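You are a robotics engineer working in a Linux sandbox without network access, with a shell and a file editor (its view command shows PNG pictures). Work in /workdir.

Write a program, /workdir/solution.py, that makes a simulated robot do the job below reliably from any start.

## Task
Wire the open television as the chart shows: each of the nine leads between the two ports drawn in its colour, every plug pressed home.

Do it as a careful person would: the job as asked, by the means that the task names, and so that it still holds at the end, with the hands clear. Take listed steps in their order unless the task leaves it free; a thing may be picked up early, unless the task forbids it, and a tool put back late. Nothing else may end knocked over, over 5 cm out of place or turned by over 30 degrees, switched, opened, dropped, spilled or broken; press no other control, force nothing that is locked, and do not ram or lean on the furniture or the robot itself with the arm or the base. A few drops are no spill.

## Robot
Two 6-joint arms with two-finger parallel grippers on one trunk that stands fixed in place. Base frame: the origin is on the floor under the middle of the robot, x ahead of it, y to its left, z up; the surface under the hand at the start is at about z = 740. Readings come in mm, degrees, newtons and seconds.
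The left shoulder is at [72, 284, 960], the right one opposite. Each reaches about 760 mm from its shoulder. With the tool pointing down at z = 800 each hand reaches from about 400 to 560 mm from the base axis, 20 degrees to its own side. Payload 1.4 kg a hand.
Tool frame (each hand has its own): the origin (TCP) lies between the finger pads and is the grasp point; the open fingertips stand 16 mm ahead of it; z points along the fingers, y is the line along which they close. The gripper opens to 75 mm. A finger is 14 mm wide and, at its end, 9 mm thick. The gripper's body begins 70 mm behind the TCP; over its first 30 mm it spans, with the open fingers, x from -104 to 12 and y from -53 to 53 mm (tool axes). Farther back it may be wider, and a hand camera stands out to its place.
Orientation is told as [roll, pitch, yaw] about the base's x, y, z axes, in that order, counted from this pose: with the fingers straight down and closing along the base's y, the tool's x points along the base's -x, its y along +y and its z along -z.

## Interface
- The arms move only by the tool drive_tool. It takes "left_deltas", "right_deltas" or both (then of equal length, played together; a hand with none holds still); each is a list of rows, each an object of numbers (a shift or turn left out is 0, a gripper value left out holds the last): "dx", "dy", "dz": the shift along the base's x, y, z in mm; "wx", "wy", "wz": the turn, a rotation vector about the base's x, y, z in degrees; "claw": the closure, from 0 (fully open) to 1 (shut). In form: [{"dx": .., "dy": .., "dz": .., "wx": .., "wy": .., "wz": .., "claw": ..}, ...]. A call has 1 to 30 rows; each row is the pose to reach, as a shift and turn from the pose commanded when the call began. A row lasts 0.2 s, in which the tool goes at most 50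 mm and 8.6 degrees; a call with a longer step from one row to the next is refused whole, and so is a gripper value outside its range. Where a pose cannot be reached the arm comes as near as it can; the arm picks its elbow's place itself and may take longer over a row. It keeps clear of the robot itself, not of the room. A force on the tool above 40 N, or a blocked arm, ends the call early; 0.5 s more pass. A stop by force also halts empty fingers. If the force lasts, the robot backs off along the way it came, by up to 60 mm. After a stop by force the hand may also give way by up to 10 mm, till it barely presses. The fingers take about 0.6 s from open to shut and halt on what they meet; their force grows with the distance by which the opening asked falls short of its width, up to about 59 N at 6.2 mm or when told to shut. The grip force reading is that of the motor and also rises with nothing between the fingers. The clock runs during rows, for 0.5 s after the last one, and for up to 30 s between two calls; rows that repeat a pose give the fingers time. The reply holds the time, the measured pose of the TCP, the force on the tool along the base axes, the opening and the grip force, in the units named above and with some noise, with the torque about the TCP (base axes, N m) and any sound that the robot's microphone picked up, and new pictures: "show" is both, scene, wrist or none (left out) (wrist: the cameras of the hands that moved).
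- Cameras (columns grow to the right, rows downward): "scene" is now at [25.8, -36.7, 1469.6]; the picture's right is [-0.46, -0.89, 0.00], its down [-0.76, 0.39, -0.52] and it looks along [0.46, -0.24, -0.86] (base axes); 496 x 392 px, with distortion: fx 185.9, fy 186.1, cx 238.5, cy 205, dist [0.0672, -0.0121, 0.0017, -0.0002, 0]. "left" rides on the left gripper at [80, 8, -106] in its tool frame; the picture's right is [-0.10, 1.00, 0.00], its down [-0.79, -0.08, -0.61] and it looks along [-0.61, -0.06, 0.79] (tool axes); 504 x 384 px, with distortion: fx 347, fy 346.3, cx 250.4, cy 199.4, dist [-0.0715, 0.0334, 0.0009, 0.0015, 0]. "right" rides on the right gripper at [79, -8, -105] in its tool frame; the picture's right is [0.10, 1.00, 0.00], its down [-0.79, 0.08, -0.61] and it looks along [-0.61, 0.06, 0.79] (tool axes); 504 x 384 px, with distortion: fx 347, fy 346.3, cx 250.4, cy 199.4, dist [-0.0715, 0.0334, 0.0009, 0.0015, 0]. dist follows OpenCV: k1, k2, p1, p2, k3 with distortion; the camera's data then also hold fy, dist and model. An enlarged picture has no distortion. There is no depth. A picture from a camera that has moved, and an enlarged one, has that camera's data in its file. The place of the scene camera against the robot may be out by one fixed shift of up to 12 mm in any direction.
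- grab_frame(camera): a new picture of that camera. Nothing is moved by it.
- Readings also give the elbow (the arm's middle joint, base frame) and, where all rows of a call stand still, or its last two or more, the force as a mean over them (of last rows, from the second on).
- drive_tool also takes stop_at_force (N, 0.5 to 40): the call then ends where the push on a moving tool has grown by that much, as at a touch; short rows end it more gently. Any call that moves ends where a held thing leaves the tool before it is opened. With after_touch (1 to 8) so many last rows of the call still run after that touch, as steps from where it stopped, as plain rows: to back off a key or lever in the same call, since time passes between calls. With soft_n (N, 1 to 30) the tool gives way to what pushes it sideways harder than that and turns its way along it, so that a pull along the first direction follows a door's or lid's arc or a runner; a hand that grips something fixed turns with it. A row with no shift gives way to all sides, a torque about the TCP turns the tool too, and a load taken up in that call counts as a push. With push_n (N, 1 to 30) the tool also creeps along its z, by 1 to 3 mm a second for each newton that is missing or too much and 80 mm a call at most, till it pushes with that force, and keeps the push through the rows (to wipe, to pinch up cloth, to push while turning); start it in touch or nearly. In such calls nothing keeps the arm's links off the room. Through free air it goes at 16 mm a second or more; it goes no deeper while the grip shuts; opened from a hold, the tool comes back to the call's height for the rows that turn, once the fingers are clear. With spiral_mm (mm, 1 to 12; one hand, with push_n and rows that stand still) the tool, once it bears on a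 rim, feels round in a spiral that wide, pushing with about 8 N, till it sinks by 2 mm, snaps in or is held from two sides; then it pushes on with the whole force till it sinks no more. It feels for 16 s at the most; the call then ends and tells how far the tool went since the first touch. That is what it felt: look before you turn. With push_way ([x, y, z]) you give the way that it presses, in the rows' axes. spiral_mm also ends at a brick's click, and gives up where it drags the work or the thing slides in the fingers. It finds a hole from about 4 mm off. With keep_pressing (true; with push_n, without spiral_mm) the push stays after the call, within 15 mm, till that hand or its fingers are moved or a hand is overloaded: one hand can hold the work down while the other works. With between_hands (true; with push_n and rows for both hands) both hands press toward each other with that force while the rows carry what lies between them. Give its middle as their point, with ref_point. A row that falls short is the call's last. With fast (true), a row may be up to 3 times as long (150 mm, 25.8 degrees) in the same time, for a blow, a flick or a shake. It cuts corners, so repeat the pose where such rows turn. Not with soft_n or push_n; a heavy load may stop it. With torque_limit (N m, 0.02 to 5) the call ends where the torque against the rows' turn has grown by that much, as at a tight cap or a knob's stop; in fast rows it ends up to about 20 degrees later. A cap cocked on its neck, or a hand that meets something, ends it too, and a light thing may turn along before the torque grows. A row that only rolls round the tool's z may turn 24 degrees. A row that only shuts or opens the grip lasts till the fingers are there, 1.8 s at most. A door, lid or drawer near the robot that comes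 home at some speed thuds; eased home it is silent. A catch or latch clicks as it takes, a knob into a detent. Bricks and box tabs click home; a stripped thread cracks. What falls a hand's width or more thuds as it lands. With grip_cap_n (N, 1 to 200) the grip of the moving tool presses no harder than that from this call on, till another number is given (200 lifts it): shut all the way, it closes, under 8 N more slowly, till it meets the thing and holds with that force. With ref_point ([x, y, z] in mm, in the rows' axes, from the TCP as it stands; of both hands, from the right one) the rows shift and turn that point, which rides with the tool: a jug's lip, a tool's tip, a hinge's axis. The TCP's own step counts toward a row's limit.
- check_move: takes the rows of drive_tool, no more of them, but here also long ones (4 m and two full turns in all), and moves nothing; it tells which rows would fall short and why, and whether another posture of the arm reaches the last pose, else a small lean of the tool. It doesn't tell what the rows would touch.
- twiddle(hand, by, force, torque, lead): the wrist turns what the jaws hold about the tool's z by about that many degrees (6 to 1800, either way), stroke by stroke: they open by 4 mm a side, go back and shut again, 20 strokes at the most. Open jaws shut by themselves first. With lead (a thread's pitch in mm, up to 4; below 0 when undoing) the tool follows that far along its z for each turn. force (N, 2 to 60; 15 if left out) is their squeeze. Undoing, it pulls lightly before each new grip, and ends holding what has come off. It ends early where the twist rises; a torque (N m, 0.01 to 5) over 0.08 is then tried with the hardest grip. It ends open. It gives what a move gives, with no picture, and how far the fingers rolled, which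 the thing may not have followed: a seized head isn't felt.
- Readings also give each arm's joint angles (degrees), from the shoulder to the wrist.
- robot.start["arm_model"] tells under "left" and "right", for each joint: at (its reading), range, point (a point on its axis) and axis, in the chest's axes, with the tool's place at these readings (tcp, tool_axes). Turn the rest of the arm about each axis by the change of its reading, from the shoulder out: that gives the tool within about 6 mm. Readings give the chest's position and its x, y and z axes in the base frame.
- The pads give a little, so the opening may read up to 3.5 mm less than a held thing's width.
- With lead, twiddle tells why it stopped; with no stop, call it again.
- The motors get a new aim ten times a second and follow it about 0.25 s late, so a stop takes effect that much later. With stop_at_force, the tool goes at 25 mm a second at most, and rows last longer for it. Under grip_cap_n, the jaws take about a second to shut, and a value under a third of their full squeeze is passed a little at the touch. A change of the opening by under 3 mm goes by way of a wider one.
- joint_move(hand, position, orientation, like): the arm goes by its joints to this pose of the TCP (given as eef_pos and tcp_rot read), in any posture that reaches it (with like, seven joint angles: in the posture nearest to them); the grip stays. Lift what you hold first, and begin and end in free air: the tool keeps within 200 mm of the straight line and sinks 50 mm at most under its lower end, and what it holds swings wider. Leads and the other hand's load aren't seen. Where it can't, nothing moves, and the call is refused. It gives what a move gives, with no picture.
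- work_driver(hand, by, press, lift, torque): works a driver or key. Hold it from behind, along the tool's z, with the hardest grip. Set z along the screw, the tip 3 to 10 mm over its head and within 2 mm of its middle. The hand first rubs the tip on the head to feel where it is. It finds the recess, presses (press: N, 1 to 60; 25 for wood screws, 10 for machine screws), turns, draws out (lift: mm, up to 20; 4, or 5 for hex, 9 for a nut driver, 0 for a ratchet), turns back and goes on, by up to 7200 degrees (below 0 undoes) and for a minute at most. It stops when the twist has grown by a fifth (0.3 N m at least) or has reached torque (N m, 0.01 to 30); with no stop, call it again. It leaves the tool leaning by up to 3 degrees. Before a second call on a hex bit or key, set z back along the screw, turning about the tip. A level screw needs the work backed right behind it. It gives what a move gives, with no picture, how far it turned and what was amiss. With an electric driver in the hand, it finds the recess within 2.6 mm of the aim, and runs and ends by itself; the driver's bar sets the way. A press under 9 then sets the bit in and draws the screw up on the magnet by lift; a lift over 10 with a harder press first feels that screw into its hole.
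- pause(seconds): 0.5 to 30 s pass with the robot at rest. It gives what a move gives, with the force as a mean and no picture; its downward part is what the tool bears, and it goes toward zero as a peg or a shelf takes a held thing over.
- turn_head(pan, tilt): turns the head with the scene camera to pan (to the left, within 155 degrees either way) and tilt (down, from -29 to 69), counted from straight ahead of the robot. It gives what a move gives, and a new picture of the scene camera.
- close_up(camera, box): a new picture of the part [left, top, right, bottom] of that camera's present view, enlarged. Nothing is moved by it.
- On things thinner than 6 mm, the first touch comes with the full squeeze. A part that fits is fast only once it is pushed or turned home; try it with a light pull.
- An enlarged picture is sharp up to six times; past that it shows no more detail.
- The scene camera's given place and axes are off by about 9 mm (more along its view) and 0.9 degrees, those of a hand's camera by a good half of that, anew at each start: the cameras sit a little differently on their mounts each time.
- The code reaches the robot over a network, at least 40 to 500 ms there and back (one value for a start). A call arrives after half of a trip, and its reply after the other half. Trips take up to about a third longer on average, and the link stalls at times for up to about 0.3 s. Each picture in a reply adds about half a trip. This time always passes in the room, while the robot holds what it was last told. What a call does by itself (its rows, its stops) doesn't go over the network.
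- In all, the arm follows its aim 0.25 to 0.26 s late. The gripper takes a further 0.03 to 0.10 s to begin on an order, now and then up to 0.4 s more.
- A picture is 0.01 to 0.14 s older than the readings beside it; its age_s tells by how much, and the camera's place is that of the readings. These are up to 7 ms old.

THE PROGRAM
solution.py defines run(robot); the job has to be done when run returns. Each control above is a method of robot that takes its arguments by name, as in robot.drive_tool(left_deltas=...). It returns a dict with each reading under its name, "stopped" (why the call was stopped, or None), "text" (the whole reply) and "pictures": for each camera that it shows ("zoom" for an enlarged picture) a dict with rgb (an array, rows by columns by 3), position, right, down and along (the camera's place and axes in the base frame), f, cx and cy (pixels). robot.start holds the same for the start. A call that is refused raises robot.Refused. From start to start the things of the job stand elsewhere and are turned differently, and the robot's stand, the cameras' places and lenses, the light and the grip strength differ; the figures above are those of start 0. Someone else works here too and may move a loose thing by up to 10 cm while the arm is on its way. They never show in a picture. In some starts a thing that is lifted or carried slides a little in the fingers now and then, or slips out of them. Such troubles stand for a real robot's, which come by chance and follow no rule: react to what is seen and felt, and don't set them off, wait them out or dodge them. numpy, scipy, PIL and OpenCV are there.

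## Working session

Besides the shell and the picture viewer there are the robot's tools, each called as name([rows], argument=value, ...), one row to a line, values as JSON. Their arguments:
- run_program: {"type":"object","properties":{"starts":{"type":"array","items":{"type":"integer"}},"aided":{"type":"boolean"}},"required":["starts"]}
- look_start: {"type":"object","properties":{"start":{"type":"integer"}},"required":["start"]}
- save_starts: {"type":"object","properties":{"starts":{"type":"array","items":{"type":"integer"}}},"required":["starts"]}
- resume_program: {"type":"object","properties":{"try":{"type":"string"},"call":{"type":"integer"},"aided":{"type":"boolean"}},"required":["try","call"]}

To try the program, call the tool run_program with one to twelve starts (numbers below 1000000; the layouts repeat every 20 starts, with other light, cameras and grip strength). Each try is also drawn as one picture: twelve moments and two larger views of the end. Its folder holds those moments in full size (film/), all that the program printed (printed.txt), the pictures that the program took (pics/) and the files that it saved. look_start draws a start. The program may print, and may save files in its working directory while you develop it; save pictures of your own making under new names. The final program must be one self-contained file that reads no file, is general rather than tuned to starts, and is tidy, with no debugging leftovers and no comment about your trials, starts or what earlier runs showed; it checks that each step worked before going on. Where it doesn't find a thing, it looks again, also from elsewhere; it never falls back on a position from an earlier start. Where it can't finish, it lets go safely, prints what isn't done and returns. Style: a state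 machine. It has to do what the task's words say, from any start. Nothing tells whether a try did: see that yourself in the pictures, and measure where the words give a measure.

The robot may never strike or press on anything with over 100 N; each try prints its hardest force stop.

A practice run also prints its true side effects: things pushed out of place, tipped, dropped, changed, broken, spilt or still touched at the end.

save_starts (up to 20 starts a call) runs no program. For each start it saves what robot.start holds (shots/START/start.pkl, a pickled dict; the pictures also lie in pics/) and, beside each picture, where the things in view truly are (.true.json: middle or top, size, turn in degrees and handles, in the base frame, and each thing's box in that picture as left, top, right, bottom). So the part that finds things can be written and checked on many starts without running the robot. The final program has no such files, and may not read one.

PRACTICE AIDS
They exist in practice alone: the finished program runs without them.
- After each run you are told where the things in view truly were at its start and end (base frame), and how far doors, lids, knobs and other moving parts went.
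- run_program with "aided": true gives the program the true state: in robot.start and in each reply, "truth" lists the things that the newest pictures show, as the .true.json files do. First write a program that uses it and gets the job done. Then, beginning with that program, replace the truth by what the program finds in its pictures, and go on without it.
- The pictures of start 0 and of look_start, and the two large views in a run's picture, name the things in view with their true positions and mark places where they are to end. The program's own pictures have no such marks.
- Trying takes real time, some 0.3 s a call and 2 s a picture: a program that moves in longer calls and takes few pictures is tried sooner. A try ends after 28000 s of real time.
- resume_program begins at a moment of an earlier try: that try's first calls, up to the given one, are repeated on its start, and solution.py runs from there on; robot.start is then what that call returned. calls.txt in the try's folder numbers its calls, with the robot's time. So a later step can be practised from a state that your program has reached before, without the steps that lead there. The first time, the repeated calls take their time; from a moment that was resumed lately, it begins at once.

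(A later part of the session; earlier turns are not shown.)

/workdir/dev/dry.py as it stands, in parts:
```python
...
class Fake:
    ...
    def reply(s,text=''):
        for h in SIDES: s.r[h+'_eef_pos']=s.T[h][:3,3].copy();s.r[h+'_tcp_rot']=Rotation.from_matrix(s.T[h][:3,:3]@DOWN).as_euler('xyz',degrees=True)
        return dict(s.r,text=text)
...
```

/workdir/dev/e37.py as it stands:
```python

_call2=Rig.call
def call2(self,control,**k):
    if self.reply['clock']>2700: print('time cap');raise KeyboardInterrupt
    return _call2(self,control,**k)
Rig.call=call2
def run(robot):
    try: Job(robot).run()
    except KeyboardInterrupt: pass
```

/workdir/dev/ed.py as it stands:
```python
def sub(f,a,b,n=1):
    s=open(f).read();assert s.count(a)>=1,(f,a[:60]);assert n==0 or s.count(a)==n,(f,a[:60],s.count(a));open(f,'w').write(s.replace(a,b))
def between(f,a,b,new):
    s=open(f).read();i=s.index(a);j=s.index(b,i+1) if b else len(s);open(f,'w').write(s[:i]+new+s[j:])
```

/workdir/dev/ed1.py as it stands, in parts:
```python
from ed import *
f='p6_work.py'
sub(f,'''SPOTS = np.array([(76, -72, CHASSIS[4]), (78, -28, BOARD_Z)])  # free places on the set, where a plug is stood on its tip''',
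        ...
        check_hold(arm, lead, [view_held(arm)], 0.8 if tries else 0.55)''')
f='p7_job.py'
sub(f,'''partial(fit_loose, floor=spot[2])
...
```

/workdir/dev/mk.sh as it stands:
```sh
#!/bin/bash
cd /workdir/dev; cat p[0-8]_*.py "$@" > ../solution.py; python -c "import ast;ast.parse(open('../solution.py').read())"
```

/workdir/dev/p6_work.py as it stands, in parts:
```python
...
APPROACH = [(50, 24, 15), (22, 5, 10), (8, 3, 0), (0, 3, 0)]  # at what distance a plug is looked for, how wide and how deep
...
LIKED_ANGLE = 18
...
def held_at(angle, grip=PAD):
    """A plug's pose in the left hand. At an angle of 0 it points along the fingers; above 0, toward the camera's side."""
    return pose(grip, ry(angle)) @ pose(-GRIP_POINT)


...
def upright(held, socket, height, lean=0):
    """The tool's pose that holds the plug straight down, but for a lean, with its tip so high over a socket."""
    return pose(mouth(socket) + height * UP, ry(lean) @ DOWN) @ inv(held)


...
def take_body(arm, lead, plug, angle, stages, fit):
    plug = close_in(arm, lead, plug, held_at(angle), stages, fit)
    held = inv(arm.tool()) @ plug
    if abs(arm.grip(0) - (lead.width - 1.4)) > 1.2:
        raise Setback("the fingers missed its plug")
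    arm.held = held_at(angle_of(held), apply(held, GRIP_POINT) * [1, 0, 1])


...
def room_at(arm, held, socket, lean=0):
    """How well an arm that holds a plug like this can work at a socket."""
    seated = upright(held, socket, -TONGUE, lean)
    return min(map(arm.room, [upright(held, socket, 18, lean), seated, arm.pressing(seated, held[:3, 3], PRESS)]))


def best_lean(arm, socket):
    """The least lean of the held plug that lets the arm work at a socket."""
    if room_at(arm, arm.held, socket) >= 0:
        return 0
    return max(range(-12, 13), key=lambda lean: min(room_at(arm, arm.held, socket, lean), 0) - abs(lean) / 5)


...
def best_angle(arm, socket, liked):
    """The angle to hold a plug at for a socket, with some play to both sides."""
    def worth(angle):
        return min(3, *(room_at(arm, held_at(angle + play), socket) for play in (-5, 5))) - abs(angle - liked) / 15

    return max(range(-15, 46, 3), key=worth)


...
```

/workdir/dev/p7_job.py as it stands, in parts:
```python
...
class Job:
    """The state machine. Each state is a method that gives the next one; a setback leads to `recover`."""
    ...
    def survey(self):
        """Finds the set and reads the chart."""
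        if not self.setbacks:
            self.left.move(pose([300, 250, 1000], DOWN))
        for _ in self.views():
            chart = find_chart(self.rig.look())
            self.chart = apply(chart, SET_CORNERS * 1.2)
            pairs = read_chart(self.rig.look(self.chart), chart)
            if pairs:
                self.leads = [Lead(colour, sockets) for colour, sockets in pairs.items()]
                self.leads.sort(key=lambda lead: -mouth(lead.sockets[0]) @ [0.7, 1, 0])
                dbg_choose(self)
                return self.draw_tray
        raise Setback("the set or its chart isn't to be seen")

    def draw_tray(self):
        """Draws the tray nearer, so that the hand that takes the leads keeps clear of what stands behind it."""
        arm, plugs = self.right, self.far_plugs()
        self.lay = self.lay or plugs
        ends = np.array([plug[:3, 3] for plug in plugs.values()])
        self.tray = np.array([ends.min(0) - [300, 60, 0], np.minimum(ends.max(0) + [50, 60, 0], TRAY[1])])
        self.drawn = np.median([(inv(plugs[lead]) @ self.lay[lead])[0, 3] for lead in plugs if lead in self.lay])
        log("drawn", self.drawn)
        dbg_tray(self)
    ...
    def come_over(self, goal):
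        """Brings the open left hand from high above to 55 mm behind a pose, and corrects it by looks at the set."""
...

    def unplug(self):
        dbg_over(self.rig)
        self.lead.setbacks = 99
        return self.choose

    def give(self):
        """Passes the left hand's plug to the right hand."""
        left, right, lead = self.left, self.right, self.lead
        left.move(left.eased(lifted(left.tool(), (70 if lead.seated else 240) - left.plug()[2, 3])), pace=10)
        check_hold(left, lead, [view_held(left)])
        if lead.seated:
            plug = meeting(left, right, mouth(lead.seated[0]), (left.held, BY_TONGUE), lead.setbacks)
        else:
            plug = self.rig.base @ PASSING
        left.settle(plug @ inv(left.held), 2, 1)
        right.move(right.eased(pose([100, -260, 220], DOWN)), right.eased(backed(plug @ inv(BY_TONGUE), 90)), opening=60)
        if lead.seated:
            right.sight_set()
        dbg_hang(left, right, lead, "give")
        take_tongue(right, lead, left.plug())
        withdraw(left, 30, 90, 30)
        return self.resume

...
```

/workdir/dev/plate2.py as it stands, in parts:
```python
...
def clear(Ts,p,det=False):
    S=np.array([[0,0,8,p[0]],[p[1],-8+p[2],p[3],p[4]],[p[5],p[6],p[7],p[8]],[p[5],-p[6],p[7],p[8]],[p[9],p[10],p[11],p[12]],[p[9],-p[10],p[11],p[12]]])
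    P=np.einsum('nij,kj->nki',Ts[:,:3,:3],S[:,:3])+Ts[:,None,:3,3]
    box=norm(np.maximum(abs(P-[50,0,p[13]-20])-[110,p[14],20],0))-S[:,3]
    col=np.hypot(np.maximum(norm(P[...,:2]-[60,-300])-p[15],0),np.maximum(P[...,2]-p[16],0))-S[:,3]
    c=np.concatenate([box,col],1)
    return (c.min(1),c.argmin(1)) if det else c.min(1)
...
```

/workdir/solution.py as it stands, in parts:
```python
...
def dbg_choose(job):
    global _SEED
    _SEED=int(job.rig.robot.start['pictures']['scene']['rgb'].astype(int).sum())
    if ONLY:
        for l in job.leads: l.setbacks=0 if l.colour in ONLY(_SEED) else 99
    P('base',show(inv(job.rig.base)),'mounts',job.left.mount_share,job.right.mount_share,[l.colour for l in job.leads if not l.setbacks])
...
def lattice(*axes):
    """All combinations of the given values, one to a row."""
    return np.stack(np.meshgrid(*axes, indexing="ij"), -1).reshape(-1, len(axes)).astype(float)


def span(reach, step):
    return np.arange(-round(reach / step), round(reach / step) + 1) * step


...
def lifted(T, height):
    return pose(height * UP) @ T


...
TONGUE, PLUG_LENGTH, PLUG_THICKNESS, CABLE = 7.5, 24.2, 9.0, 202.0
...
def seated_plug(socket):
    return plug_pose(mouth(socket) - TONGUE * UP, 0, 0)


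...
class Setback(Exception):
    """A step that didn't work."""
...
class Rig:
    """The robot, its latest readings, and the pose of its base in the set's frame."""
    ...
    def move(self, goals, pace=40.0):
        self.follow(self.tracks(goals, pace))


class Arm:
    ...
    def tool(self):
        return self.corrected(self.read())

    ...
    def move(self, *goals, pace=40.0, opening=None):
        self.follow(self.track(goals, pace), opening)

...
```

```bash
cd /workdir/dev; cat > ed2.py <<'E'
from ed import *
between('p7_job.py','    def unplug(self):','    def give(self):','''    def unplug(self):
        """Pulls out the one seated plug of a lead whose other plug has come loose, to begin anew."""
        arm, lead, pops = self.left, self.lead, self.rig.sounds["pop"]
        socket = lead.seated[0]
        angle = best_angle(arm, socket, LIKED_ANGLE)
        self.come_over(upright(held_at(angle), socket, -TONGUE))
        take_body(arm, lead, seated_plug(socket), angle, [(distance, reach, 0) for distance, reach, _ in APPROACH[1:]], fit_fixed)
        lead.seated.clear()
        arm.move(lifted(arm.tool(), 40), pace=4)
        self.pops += self.rig.sounds["pop"] - pops
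        return self.give

''')
sub('p7_job.py','''                dbg_choose(self)
                return self.draw_tray
        raise Setback("the set or its chart isn't to be seen")
''','''                dbg_choose(self)
                return self.check_reach
        raise Setback("the set or its chart isn't to be seen")

    def check_reach(self):
        """Leaves everything untouched if the robot's own body is in the way at a port."""
        barred = [lead.colour for lead in self.leads if not all(reaches(self.left, socket) for socket in lead.sockets)]
        if barred:
            print(f"Stopping: the hand can't get at the ports of these leads: {', '.join(barred)}.")
            return None
        return self.draw_tray
''')
sub('p6_work.py','''def best_lean(arm, socket):''','''def reaches(arm, socket):
    return any(room_at(arm, held_at(angle), socket, lean) > 0 for angle, lean in lattice(range(-15, 46, 10), span(10, 10)))


def best_lean(arm, socket):''')
E
cat ed.py; python ed2.py; grep -n "def unplug" -A14 p7_job.py
cat > e39.py <<'E'

def ONLY(seed):
    return [('pink','white'),('brown','green'),('white','blue'),('red','yellow'),('white','orange'),('brown','purple'),('blue','red')][seed//3%7]
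_call2=Rig.call
def call2(self,control,**k):
    if self.reply['clock']>660: print('time cap');raise KeyboardInterrupt
    return _call2(self,control,**k)
Rig.call=call2
def run(robot):
    try: Job(robot).run()
    except KeyboardInterrupt: pass
E
sed -i 's/2700/3200/' e37.py; ./mk.sh e37.py; python dry.py ../solution.py 1 2>&1 | tail -12; python dry.py ../solution.py 13 pop 2>&1 | tail; ./mk.sh e39.py
```

```text
def sub(f,a,b,n=1):
    s=open(f).read();assert s.count(a)>=1,(f,a[:60]);assert n==0 or s.count(a)==n,(f,a[:60],s.count(a));open(f,'w').write(s.replace(a,b))
def between(f,a,b,new):
    s=open(f).read();i=s.index(a);j=s.index(b,i+1) if b else len(s);open(f,'w').write(s[:i]+new+s[j:])
321:    def unplug(self):
322-        """Pulls out the one seated plug of a lead whose other plug has come loose, to begin anew."""
323-        arm, lead, pops = self.left, self.lead, self.rig.sounds["pop"]
324-        socket = lead.seated[0]
325-        angle = best_angle(arm, socket, LIKED_ANGLE)
326-        self.come_over(upright(held_at(angle), socket, -TONGUE))
327-        take_body(arm, lead, seated_plug(socket), angle, [(distance, reach, 0) for distance, reach, _ in APPROACH[1:]], fit_fixed)
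328-        lead.seated.clear()
329-        arm.move(lifted(arm.tool(), 40), pace=4)
330-        self.pops += self.rig.sounds["pop"] - pops
331-        return self.give
332-
333-    def give(self):
334-        """Passes the left hand's plug to the right hand."""
335-        left, right, lead = self.left, self.right, self.lead
Stopping: the hand can't get at the ports of these leads: brown, red, yellow.
Not done: the pink lead has 0 of its 2 plugs in.
Not done: the brown lead has 0 of its 2 plugs in.
Not done: the white lead has 0 of its 2 plugs in.
Not done: the blue lead has 0 of its 2 plugs in.
Not done: the red lead has 0 of its 2 plugs in.
Not done: the purple lead has 0 of its 2 plugs in.
Not done: the yellow lead has 0 of its 2 plugs in.
Not done: the orange lead has 0 of its 2 plugs in.
Not done: the green lead has 0 of its 2 plugs in.
7 {} {'survey': [2, 99, 416]}
../solution.py:25: RuntimeWarning: invalid value encountered in arccos
  if tag=='held': W=tool@T;P('  held',_N[0],'a',angle_of(T),'grip',apply(T,GRIP_POINT),'moved',show(inv(guess)@T)[:3],'sh',share,'tilt',np.degrees(np.arccos(-W[2,2])),'true',t and t[2])
All leads are wired.
3079 {} {'survey': [3, 99, 287], 'draw_tray': [7, 99, 332], 'pick': [8, 60, 332], 'stand': [7, 29, 361], 'take': [8, 30, 49], 'carry': [1, 10, -8], 'insert': [19, 34, 39], 'hand_over': [3, 27, -24], 'carry_on': [7, 48, -23], 'choose': [8, 85, 282], 'unplug': [8, 48, 238], 'give': [7, 86, -18], 'resume': [8, 99, 70], 'return_tray': [7, 86, 332]}
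```

run_program(starts=[100,102,103,104,105,107,109,111,112,113,117,119], aided=true)

```text
start 100: the program ran to its end; ended at 662 s after 374 calls; force stops 0; side effects: tw green a is still touched; tw green b is still touched; tw green lead is still touched; picture: runs/058_start100/film.png
truly, at the start (base frame, mm): yellow lead middle [388.0, -165.0, 746.0]; yellow plug middle [275.0, -165.0, 748.0], turned -90.0 degrees; yellow plug middle [501.0, -165.0, 748.0], turned -90.0 degrees; blue lead middle [388.0, -200.0, 746.0]; blue plug middle [275.0, -200.0, 748.0], turned -90.0 degrees; blue plug middle [501.0, -200.0, 748.0], turned -90.0 degrees; brown lead middle [388.0, -235.0, 746.0]; brown plug middle [275.0, -235.0, 748.0], turned -90.0 degrees; brown plug middle [501.0, -235.0, 748.0], turned -90.0 degrees; green lead middle [388.0, -270.0, 746.0]; green plug middle [275.0, -270.0, 748.0], turned -90.0 degrees; green plug middle [501.0, -270.0, 748.0], turned -90.0 degrees; white lead middle [388.0, -305.0, 746.0]; white plug middle [275.0, -305.0, 748.0], turned -90.0 degrees; white plug middle [501.0, -305.0, 748.0], turned -90.0 degrees; pink lead middle [388.0, -340.0, 746.0]
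truly, at the end (base frame, mm): yellow lead middle [346.0, -165.0, 746.0]; yellow plug middle [233.0, -163.0, 748.0], turned -91.0 degrees; yellow plug middle [459.0, -166.0, 748.0], turned -90.0 degrees; blue lead middle [344.0, -200.0, 746.0]; blue plug middle [231.0, -198.0, 748.0], turned -91.0 degrees; blue plug middle [457.0, -201.0, 748.0], turned -90.0 degrees; brown lead middle [345.0, -239.0, 749.0]; brown plug middle [234.0, -224.0, 748.0], turned -107.0 degrees; brown plug middle [453.0, -236.0, 750.0], turned -92.0 degrees; green lead middle [296.0, -76.0, 841.0]; green plug middle [252.0, -20.0, 812.0], turned -90.0 degrees; green plug middle [318.0, -177.0, 846.0], turned -159.0 degrees; white lead middle [342.0, -305.0, 746.0]; white plug middle [229.0, -303.0, 748.0], turned -91.0 degrees; white plug middle [455.0, -306.0, 748.0], turned -90.0 degrees; pink lead middle [341.0, -340.0, 746.0]
time cap

start 102: the program ran to its end; ended at 662 s after 305 calls; force stops 0; side effects: none; picture: runs/058_start102/film.png
truly, at the start (base frame, mm): yellow lead middle [391.0, -218.0, 746.0]; yellow plug middle [278.0, -211.0, 748.0], turned -94.0 degrees; yellow plug middle [504.0, -226.0, 748.0], turned -94.0 degrees; blue lead middle [389.0, -253.0, 746.0]; blue plug middle [276.0, -246.0, 748.0], turned -94.0 degrees; blue plug middle [501.0, -261.0, 748.0], turned -94.0 degrees; brown lead middle [386.0, -288.0, 746.0]; brown plug middle [274.0, -280.0, 748.0], turned -94.0 degrees; brown plug middle [499.0, -296.0, 748.0], turned -94.0 degrees; green lead middle [384.0, -323.0, 746.0]; green plug middle [271.0, -315.0, 748.0], turned -94.0 degrees; green plug middle [497.0, -331.0, 748.0], turned -94.0 degrees; white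 lead middle [382.0, -358.0, 746.0]; white plug middle [269.0, -350.0, 748.0], turned -94.0 degrees; white plug middle [494.0, -366.0, 748.0], turned -94.0 degrees; pink lead middle [379.0, -393.0, 746.0]
truly, at the end (base frame, mm): yellow lead middle [348.0, -216.0, 746.0]; yellow plug middle [235.0, -209.0, 748.0], turned -93.0 degrees; yellow plug middle [460.0, -223.0, 748.0], turned -94.0 degrees; blue lead middle [345.0, -251.0, 746.0]; blue plug middle [232.0, -244.0, 748.0], turned -93.0 degrees; blue plug middle [458.0, -258.0, 748.0], turned -94.0 degrees; brown lead middle [343.0, -286.0, 746.0]; brown plug middle [230.0, -279.0, 748.0], turned -93.0 degrees; brown plug middle [456.0, -293.0, 748.0], turned -94.0 degrees; green lead middle [341.0, -321.0, 746.0]; green plug middle [228.0, -314.0, 748.0], turned -93.0 degrees; green plug middle [453.0, -328.0, 748.0], turned -94.0 degrees; white lead middle [339.0, -355.0, 746.0]; white plug middle [226.0, -349.0, 748.0], turned -93.0 degrees; white plug middle [451.0, -363.0, 748.0], turned -94.0 degrees; pink lead middle [336.0, -390.0, 746.0]
time cap

start 103: the program ran to its end; ended at 646 s after 361 calls; force stops 0; side effects: none; picture: runs/058_start103/film.png
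truly, at the start (base frame, mm): yellow lead middle [382.0, -165.0, 746.0]; yellow plug middle [269.0, -174.0, 748.0], turned -86.0 degrees; yellow plug middle [494.0, -157.0, 748.0], turned -86.0 degrees; blue lead middle [384.0, -200.0, 746.0]; blue plug middle [272.0, -209.0, 748.0], turned -86.0 degrees; blue plug middle [497.0, -192.0, 748.0], turned -86.0 degrees; brown lead middle [387.0, -235.0, 746.0]; brown plug middle [274.0, -244.0, 748.0], turned -86.0 degrees; brown plug middle [500.0, -227.0, 748.0], turned -86.0 degrees; green lead middle [390.0, -270.0, 746.0]; green plug middle [277.0, -279.0, 748.0], turned -86.0 degrees; green plug middle [502.0, -261.0, 748.0], turned -86.0 degrees; white lead middle [392.0, -305.0, 746.0]; white plug middle [280.0, -313.0, 748.0], turned -86.0 degrees; white plug middle [505.0, -296.0, 748.0], turned -86.0 degrees; pink lead middle [395.0, -340.0, 746.0]
truly, at the end (base frame, mm): yellow lead middle [354.0, -166.0, 746.0]; yellow plug middle [241.0, -174.0, 748.0], turned -85.0 degrees; yellow plug middle [466.0, -159.0, 748.0], turned -86.0 degrees; blue lead middle [357.0, -201.0, 746.0]; blue plug middle [244.0, -209.0, 748.0], turned -85.0 degrees; blue plug middle [470.0, -194.0, 748.0], turned -87.0 degrees; brown lead middle [360.0, -235.0, 746.0]; brown plug middle [248.0, -242.0, 748.0], turned -86.0 degrees; brown plug middle [473.0, -229.0, 748.0], turned -87.0 degrees; green lead middle [365.0, -269.0, 746.0]; green plug middle [252.0, -274.0, 748.0], turned -87.0 degrees; green plug middle [478.0, -264.0, 748.0], turned -88.0 degrees; white lead middle [395.0, 170.0, 830.0]; white plug middle [389.0, 206.0, 792.0], turned -91.0 degrees; white plug middle [388.0, 130.0, 792.0], turned -92.0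 degrees; pink lead middle [373.0, -338.0, 746.0]
Not done: the pink lead has 0 of its 2 plugs in.
Not done: the brown lead has 0 of its 2 plugs in.
Not done: the blue lead has 0 of its 2 plugs in.
Not done: the red lead has 0 of its 2 plugs in.
Not done: the purple lead has 0 of its 2 plugs in.
Not done: the yellow lead has 0 of its 2 plugs in.
Not done: the green lead has 0 of its 2 plugs in.

start 104: the program ran to its end; ended at 661 s after 393 calls; force stops 0; side effects: tw green a is still touched; tw green b is still touched; tw green lead is still touched; picture: runs/058_start104/film.png
truly, at the start (base frame, mm): yellow lead middle [350.0, -215.0, 746.0]; yellow plug middle [237.0, -212.0, 748.0], turned -92.0 degrees; yellow plug middle [463.0, -218.0, 748.0], turned -92.0 degrees; blue lead middle [349.0, -250.0, 746.0]; blue plug middle [236.0, -247.0, 748.0], turned -92.0 degrees; blue plug middle [462.0, -253.0, 748.0], turned -92.0 degrees; brown lead middle [348.0, -285.0, 746.0]; brown plug middle [235.0, -282.0, 748.0], turned -92.0 degrees; brown plug middle [461.0, -288.0, 748.0], turned -92.0 degrees; green lead middle [347.0, -320.0, 746.0]; green plug middle [460.0, -323.0, 748.0], turned -92.0 degrees; white lead middle [346.0, -355.0, 746.0]; white plug middle [233.0, -352.0, 748.0], turned -92.0 degrees; white plug middle [459.0, -358.0, 748.0], turned -92.0 degrees; pink lead middle [345.0, -390.0, 746.0]; pink plug middle [458.0, -393.0, 748.0], turned -92.0 degrees
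truly, at the end (base frame, mm): yellow lead middle [313.0, -214.0, 746.0]; yellow plug middle [200.0, -211.0, 748.0], turned -91.0 degrees; yellow plug middle [426.0, -217.0, 748.0], turned -91.0 degrees; blue lead middle [312.0, -249.0, 746.0]; blue plug middle [199.0, -247.0, 748.0], turned -91.0 degrees; blue plug middle [425.0, -252.0, 748.0], turned -91.0 degrees; brown lead middle [320.0, -287.0, 774.0]; brown plug middle [257.0, -293.0, 753.0], turned -44.0 degrees; brown plug middle [423.0, -287.0, 753.0], turned -96.0 degrees; green lead middle [272.0, -97.0, 835.0]; green plug middle [233.0, -45.0, 799.0], turned -89.0 degrees; green plug middle [289.0, -196.0, 847.0], turned -160.0 degrees; white lead middle [309.0, -354.0, 746.0]; white plug middle [196.0, -351.0, 748.0], turned -91.0 degrees; pink lead middle [309.0, -389.0, 746.0]; pink plug middle [196.0, -387.0, 748.0], turned -91.0 degrees
time cap

start 105: the program ran to its end; ended at 660 s after 375 calls; force stops 0; side effects: tw red b is still touched; picture: runs/058_start105/film.png
truly, at the start (base frame, mm): yellow lead middle [407.0, -176.0, 746.0]; yellow plug middle [294.0, -169.0, 748.0], turned -93.0 degrees; blue lead middle [405.0, -211.0, 746.0]; blue plug middle [292.0, -204.0, 748.0], turned -93.0 degrees; blue plug middle [518.0, -217.0, 748.0], turned -93.0 degrees; brown lead middle [403.0, -246.0, 746.0]; brown plug middle [290.0, -239.0, 748.0], turned -93.0 degrees; brown plug middle [516.0, -252.0, 748.0], turned -93.0 degrees; green lead middle [401.0, -281.0, 746.0]; green plug middle [288.0, -274.0, 748.0], turned -93.0 degrees; green plug middle [514.0, -287.0, 748.0], turned -93.0 degrees; white lead middle [399.0, -316.0, 746.0]; white plug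 middle [286.0, -309.0, 748.0], turned -93.0 degrees; white plug middle [512.0, -322.0, 748.0], turned -93.0 degrees; pink lead middle [397.0, -350.0, 746.0]; pink plug middle [284.0, -344.0, 748.0], turned -93.0 degrees
truly, at the end (base frame, mm): yellow lead middle [369.0, -174.0, 746.0]; yellow plug middle [256.0, -167.0, 748.0], turned -93.0 degrees; yellow plug middle [482.0, -181.0, 748.0], turned -94.0 degrees; blue lead middle [452.0, 141.0, 832.0]; brown lead middle [363.0, -243.0, 746.0]; brown plug middle [250.0, -237.0, 748.0], turned -93.0 degrees; brown plug middle [475.0, -250.0, 748.0], turned -94.0 degrees; green lead middle [363.0, -278.0, 746.0]; green plug middle [250.0, -272.0, 748.0], turned -93.0 degrees; green plug middle [476.0, -285.0, 748.0], turned -94.0 degrees; white lead middle [361.0, -313.0, 746.0]; white plug middle [248.0, -307.0, 748.0], turned -93.0 degrees; white plug middle [473.0, -320.0, 748.0], turned -94.0 degrees; pink lead middle [358.0, -348.0, 746.0]; pink plug middle [246.0, -341.0, 748.0], turned -93.0 degrees; pink plug middle [471.0, -355.0, 748.0], turned -94.0 degrees
time cap

start 107: the program ran to its end; ended at 661 s after 269 calls; force stops 0; side effects: tw tray is still touched; picture: runs/058_start107/film.png
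truly, at the start (base frame, mm): yellow lead middle [346.0, -215.0, 746.0]; yellow plug middle [233.0, -213.0, 748.0], turned -91.0 degrees; yellow plug middle [459.0, -218.0, 748.0], turned -91.0 degrees; blue lead middle [345.0, -250.0, 746.0]; blue plug middle [232.0, -248.0, 748.0], turned -91.0 degrees; blue plug middle [458.0, -253.0, 748.0], turned -91.0 degrees; brown lead middle [344.0, -285.0, 746.0]; brown plug middle [231.0, -283.0, 748.0], turned -91.0 degrees; brown plug middle [457.0, -288.0, 748.0], turned -91.0 degrees; green lead middle [343.0, -320.0, 746.0]; green plug middle [230.0, -318.0, 748.0], turned -91.0 degrees; green plug middle [456.0, -323.0, 748.0], turned -91.0 degrees; white lead middle [343.0, -355.0, 746.0]; white plug middle [230.0, -353.0, 748.0], turned -91.0 degrees; white plug middle [456.0, -358.0, 748.0], turned -91.0 degrees; pink lead middle [342.0, -390.0, 746.0]
truly, at the end (base frame, mm): yellow lead middle [307.0, -217.0, 746.0]; yellow plug middle [194.0, -213.0, 748.0], turned -92.0 degrees; yellow plug middle [420.0, -219.0, 748.0], turned -91.0 degrees; blue lead middle [306.0, -252.0, 746.0]; blue plug middle [193.0, -248.0, 748.0], turned -92.0 degrees; blue plug middle [419.0, -254.0, 748.0], turned -91.0 degrees; brown lead middle [232.0, 252.0, 838.0]; brown plug middle [206.0, 225.0, 793.0], turned -80.0 degrees; brown plug middle [275.0, 234.0, 793.0], turned -82.0 degrees; green lead middle [284.0, -40.0, 848.0]; green plug middle [251.0, -57.0, 792.0], turned -81.0 degrees; green plug middle [319.0, -40.0, 792.0], turned -81.0 degrees; white lead middle [305.0, -358.0, 746.0]; white plug middle [192.0, -357.0, 748.0], turned -91.0 degrees; pink lead middle [304.0, -393.0, 746.0]; pink plug middle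 [191.0, -392.0, 748.0], turned -90.0 degrees
time cap

start 109: the program ran to its end; ended at 662 s after 331 calls; force stops 0; side effects: tw green b is still touched; picture: runs/058_start109/film.png
truly, at the start (base frame, mm): yellow lead middle [338.0, -165.0, 746.0]; yellow plug middle [225.0, -165.0, 748.0], turned -90.0 degrees; yellow plug middle [451.0, -165.0, 748.0], turned -90.0 degrees; blue lead middle [338.0, -200.0, 746.0]; blue plug middle [225.0, -200.0, 748.0], turned -90.0 degrees; blue plug middle [451.0, -200.0, 748.0], turned -90.0 degrees; brown lead middle [338.0, -235.0, 746.0]; brown plug middle [225.0, -235.0, 748.0], turned -90.0 degrees; brown plug middle [451.0, -235.0, 748.0], turned -90.0 degrees; green lead middle [338.0, -270.0, 746.0]; green plug middle [451.0, -270.0, 748.0], turned -90.0 degrees; white lead middle [338.0, -305.0, 746.0]; white plug middle [225.0, -305.0, 748.0], turned -90.0 degrees; white plug middle [451.0, -305.0, 748.0], turned -90.0 degrees; pink lead middle [338.0, -340.0, 746.0]; pink plug middle [451.0, -340.0, 748.0], turned -90.0 degrees
truly, at the end (base frame, mm): yellow lead middle [299.0, -168.0, 746.0]; yellow plug middle [186.0, -167.0, 748.0], turned -91.0 degrees; yellow plug middle [412.0, -168.0, 748.0], turned -90.0 degrees; blue lead middle [298.0, -205.0, 746.0]; blue plug middle [186.0, -202.0, 748.0], turned -94.0 degrees; blue plug middle [411.0, -203.0, 748.0], turned -89.0 degrees; brown lead middle [394.0, -252.0, 755.0]; brown plug middle [296.0, -264.0, 752.0], turned 81.0 degrees; brown plug middle [415.0, -234.0, 750.0], turned -99.0 degrees; green lead middle [280.0, -95.0, 932.0]; green plug middle [277.0, -80.0, 822.0], turned -168.0 degrees; green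 plug middle [286.0, -147.0, 998.0], turned -178.0 degrees; white lead middle [298.0, -308.0, 746.0]; white plug middle [185.0, -307.0, 748.0], turned -91.0 degrees; white plug middle [411.0, -309.0, 748.0], turned -90.0 degrees; pink lead middle [297.0, -343.0, 746.0]
time cap

start 111: the program ran to its end; ended at 662 s after 378 calls; force stops 0; side effects: tw purple a is still touched; tw purple b is still touched; tw purple lead is still touched; picture: runs/058_start111/film.png
truly, at the start (base frame, mm): yellow lead middle [401.0, -225.0, 746.0]; yellow plug middle [289.0, -212.0, 748.0], turned -97.0 degrees; yellow plug middle [513.0, -239.0, 748.0], turned -97.0 degrees; blue lead middle [397.0, -260.0, 746.0]; blue plug middle [284.0, -246.0, 748.0], turned -97.0 degrees; blue plug middle [509.0, -274.0, 748.0], turned -97.0 degrees; brown lead middle [392.0, -295.0, 746.0]; brown plug middle [280.0, -281.0, 748.0], turned -97.0 degrees; brown plug middle [505.0, -308.0, 748.0], turned -97.0 degrees; green lead middle [388.0, -329.0, 746.0]; green plug middle [276.0, -316.0, 748.0], turned -97.0 degrees; green plug middle [500.0, -343.0, 748.0], turned -97.0 degrees; white lead middle [384.0, -364.0, 746.0]; white plug middle [272.0, -351.0, 748.0], turned -97.0 degrees; white plug middle [496.0, -378.0, 748.0], turned -97.0 degrees; pink lead middle [380.0, -399.0, 746.0]
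truly, at the end (base frame, mm): yellow lead middle [356.0, -223.0, 746.0]; yellow plug middle [244.0, -209.0, 748.0], turned -97.0 degrees; yellow plug middle [468.0, -236.0, 748.0], turned -97.0 degrees; blue lead middle [352.0, -258.0, 746.0]; blue plug middle [239.0, -245.0, 748.0], turned -97.0 degrees; blue plug middle [464.0, -270.0, 748.0], turned -97.0 degrees; brown lead middle [361.0, -290.0, 752.0]; brown plug middle [254.0, -267.0, 750.0], turned -109.0 degrees; brown plug middle [469.0, -298.0, 753.0], turned -99.0 degrees; green lead middle [343.0, -327.0, 746.0]; green plug middle [231.0, -314.0, 748.0], turned -97.0 degrees; green plug middle [455.0, -339.0, 748.0], turned -97.0 degrees; white lead middle [339.0, -362.0, 746.0]; white plug middle [227.0, -349.0, 748.0], turned -97.0 degrees; white plug middle [451.0, -375.0, 748.0], turned -97.0 degrees; pink lead middle [334.0, -397.0, 746.0]
time cap

start 112: the program ran to its end; ended at 662 s after 330 calls; force stops 1, the hardest at 79 N; side effects: tw yellow b is still touched; picture: runs/058_start112/film.png
truly, at the start (base frame, mm): yellow lead middle [393.0, -123.0, 746.0]; yellow plug middle [281.0, -116.0, 748.0], turned -93.0 degrees; yellow plug middle [506.0, -130.0, 748.0], turned -93.0 degrees; blue lead middle [391.0, -158.0, 746.0]; blue plug middle [278.0, -151.0, 748.0], turned -93.0 degrees; blue plug middle [504.0, -165.0, 748.0], turned -93.0 degrees; brown lead middle [389.0, -193.0, 746.0]; brown plug middle [276.0, -186.0, 748.0], turned -93.0 degrees; brown plug middle [502.0, -200.0, 748.0], turned -93.0 degrees; green lead middle [387.0, -228.0, 746.0]; green plug middle [274.0, -221.0, 748.0], turned -93.0 degrees; green plug middle [500.0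, -235.0, 748.0], turned -93.0 degrees; white lead middle [385.0, -263.0, 746.0]; white plug middle [272.0, -256.0, 748.0], turned -93.0 degrees; white plug middle [498.0, -270.0, 748.0], turned -93.0 degrees; pink lead middle [383.0, -298.0, 746.0]
truly, at the end (base frame, mm): yellow lead middle [358.0, -58.0, 962.0]; yellow plug middle [347.0, -74.0, 865.0], turned -153.0 degrees; yellow plug middle [362.0, -101.0, 1030.0], turned -179.0 degrees; blue lead middle [356.0, -155.0, 746.0]; blue plug middle [243.0, -149.0, 748.0], turned -93.0 degrees; blue plug middle [468.0, -162.0, 748.0], turned -93.0 degrees; brown lead middle [352.0, -190.0, 746.0]; brown plug middle [239.0, -183.0, 748.0], turned -93.0 degrees; brown plug middle [465.0, -196.0, 748.0], turned -93.0 degrees; green lead middle [352.0, -225.0, 746.0]; green plug middle [239.0, -218.0, 748.0], turned -93.0 degrees; green plug middle [465.0, -231.0, 748.0], turned -93.0 degrees; white lead middle [350.0, -260.0, 746.0]; white plug middle [237.0, -253.0, 748.0], turned -93.0 degrees; white plug middle [463.0, -266.0, 748.0], turned -93.0 degrees; pink lead middle [348.0, -295.0, 746.0]
time cap

start 113: the program ran to its end; ended at 664 s after 292 calls; force stops 0; side effects: none; picture: runs/058_start113/film.png
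truly, at the start (base frame, mm): yellow lead middle [340.0, -167.0, 746.0]; yellow plug middle [227.0, -167.0, 748.0], turned -90.0 degrees; blue lead middle [340.0, -202.0, 746.0]; blue plug middle [227.0, -202.0, 748.0], turned -90.0 degrees; blue plug middle [453.0, -202.0, 748.0], turned -90.0 degrees; brown lead middle [340.0, -237.0, 746.0]; brown plug middle [227.0, -237.0, 748.0], turned -90.0 degrees; brown plug middle [453.0, -237.0, 748.0], turned -90.0 degrees; green lead middle [340.0, -272.0, 746.0]; green plug middle [227.0, -272.0, 748.0], turned -90.0 degrees; green plug middle [453.0, -272.0, 748.0], turned -90.0 degrees; white lead middle [340.0, -307.0, 746.0]; white plug middle [227.0, -307.0, 748.0], turned -90.0 degrees; white plug middle [453.0, -307.0, 748.0], turned -90.0 degrees; pink lead middle [340.0, -342.0, 746.0]; pink plug middle [227.0, -342.0, 748.0], turned -90.0 degrees
truly, at the end (base frame, mm): yellow lead middle [303.0, -170.0, 746.0]; yellow plug middle [190.0, -168.0, 748.0], turned -91.0 degrees; yellow plug middle [416.0, -171.0, 748.0], turned -91.0 degrees; blue lead middle [303.0, -205.0, 746.0]; blue plug middle [190.0, -203.0, 748.0], turned -91.0 degrees; blue plug middle [416.0, -207.0, 748.0], turned -91.0 degrees; brown lead middle [302.0, -240.0, 746.0]; brown plug middle [189.0, -238.0, 748.0], turned -91.0 degrees; brown plug middle [415.0, -241.0, 748.0], turned -91.0 degrees; green lead middle [302.0, -275.0, 746.0]; green plug middle [189.0, -273.0, 748.0], turned -91.0 degrees; green plug middle [415.0, -276.0, 748.0], turned -91.0 degrees; white lead middle [301.0, -310.0, 746.0]; white plug middle [188.0, -308.0, 748.0], turned -91.0 degrees; white plug middle [414.0, -311.0, 748.0], turned -91.0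 degrees; pink lead middle [438.0, 272.0, 826.0]
time cap

start 117: the program ran to its end; ended at 663 s after 330 calls; force stops 0; side effects: tw purple b is still touched; picture: runs/058_start117/film.png
truly, at the start (base frame, mm): yellow lead middle [334.0, -169.0, 746.0]; yellow plug middle [221.0, -174.0, 748.0], turned -87.0 degrees; yellow plug middle [447.0, -165.0, 748.0], turned -87.0 degrees; blue lead middle [336.0, -204.0, 746.0]; blue plug middle [223.0, -209.0, 748.0], turned -87.0 degrees; blue plug middle [448.0, -199.0, 748.0], turned -87.0 degrees; brown lead middle [337.0, -239.0, 746.0]; brown plug middle [224.0, -244.0, 748.0], turned -87.0 degrees; brown plug middle [450.0, -234.0, 748.0], turned -87.0 degrees; green lead middle [339.0, -274.0, 746.0]; green plug middle [226.0, -279.0, 748.0], turned -87.0 degrees; green plug middle [452.0, -269.0, 748.0], turned -87.0 degrees; white lead middle [340.0, -309.0, 746.0]; white plug middle [227.0, -314.0, 748.0], turned -87.0 degrees; white plug middle [453.0, -304.0, 748.0], turned -87.0 degrees; pink lead middle [342.0, -344.0, 746.0]
truly, at the end (base frame, mm): yellow lead middle [294.0, -174.0, 746.0]; yellow plug middle [181.0, -178.0, 748.0], turned -88.0 degrees; yellow plug middle [407.0, -170.0, 748.0], turned -88.0 degrees; blue lead middle [295.0, -209.0, 746.0]; blue plug middle [182.0, -213.0, 748.0], turned -88.0 degrees; blue plug middle [408.0, -205.0, 748.0], turned -88.0 degrees; brown lead middle [316.0, -259.0, 749.0]; brown plug middle [215.0, -244.0, 751.0], turned 95.0 degrees; brown plug middle [421.0, -239.0, 755.0], turned 3.0 degrees; green lead middle [298.0, -279.0, 746.0]; green plug middle [411.0, -276.0, 748.0], turned -88.0 degrees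; white lead middle [299.0, -314.0, 746.0]; white plug middle [186.0, -318.0, 748.0], turned -88.0 degrees; white plug middle [412.0, -310.0, 748.0], turned -88.0 degrees; pink lead middle [299.0, -349.0, 746.0]; pink plug middle [186.0, -353.0, 748.0], turned -88.0 degrees
time cap

start 119: the program ran to its end; ended at 564 s after 304 calls; force stops 0; side effects: none; picture: runs/058_start119/film.png
truly, at the start (base frame, mm): yellow lead middle [338.0, -115.0, 746.0]; yellow plug middle [225.0, -115.0, 748.0], turned -90.0 degrees; yellow plug middle [451.0, -115.0, 748.0], turned -90.0 degrees; blue lead middle [338.0, -150.0, 746.0]; blue plug middle [225.0, -150.0, 748.0], turned -90.0 degrees; blue plug middle [451.0, -150.0, 748.0], turned -90.0 degrees; brown lead middle [338.0, -185.0, 746.0]; brown plug middle [225.0, -185.0, 748.0], turned -90.0 degrees; brown plug middle [451.0, -185.0, 748.0], turned -90.0 degrees; green lead middle [338.0, -220.0, 746.0]; green plug middle [225.0, -220.0, 748.0], turned -90.0 degrees; green plug middle [451.0, -220.0, 748.0], turned -90.0 degrees; white lead middle [338.0, -255.0, 746.0]; white plug middle [225.0, -255.0, 748.0], turned -90.0 degrees; white plug middle [451.0, -255.0, 748.0], turned -90.0 degrees; pink lead middle [338.0, -290.0, 746.0]
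truly, at the end (base frame, mm): yellow lead middle [312.0, -113.0, 746.0]; yellow plug middle [199.0, -117.0, 748.0], turned -88.0 degrees; yellow plug middle [425.0, -110.0, 748.0], turned -89.0 degrees; blue lead middle [319.0, -146.0, 746.0]; blue plug middle [206.0, -149.0, 748.0], turned -88.0 degrees; blue plug middle [432.0, -144.0, 748.0], turned -89.0 degrees; brown lead middle [261.0, 336.0, 845.0]; brown plug middle [224.0, 327.0, 793.0], turned -88.0 degrees; brown plug middle [294.0, 328.0, 792.0], turned -88.0 degrees; green lead middle [269.0, 54.0, 850.0]; green plug middle [235.0, 42.0, 793.0], turned -88.0 degrees; green plug middle [304.0, 50.0, 792.0], turned -88.0 degrees; white lead middle [330.0, -250.0, 746.0]; white plug middle [217.0, -253.0, 748.0], turned -88.0 degrees; white plug middle [443.0, -247.0, 748.0], turned -88.0 degrees; pink lead middle [315.0, -287.0, 746.0]
Not done: the pink lead has 0 of its 2 plugs in.
Not done: the white lead has 0 of its 2 plugs in.
Not done: the blue lead has 0 of its 2 plugs in.
Not done: the red lead has 0 of its 2 plugs in.
Not done: the purple lead has 0 of its 2 plugs in.
Not done: the yellow lead has 0 of its 2 plugs in.
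Not done: the orange lead has 0 of its 2 plugs in.
```

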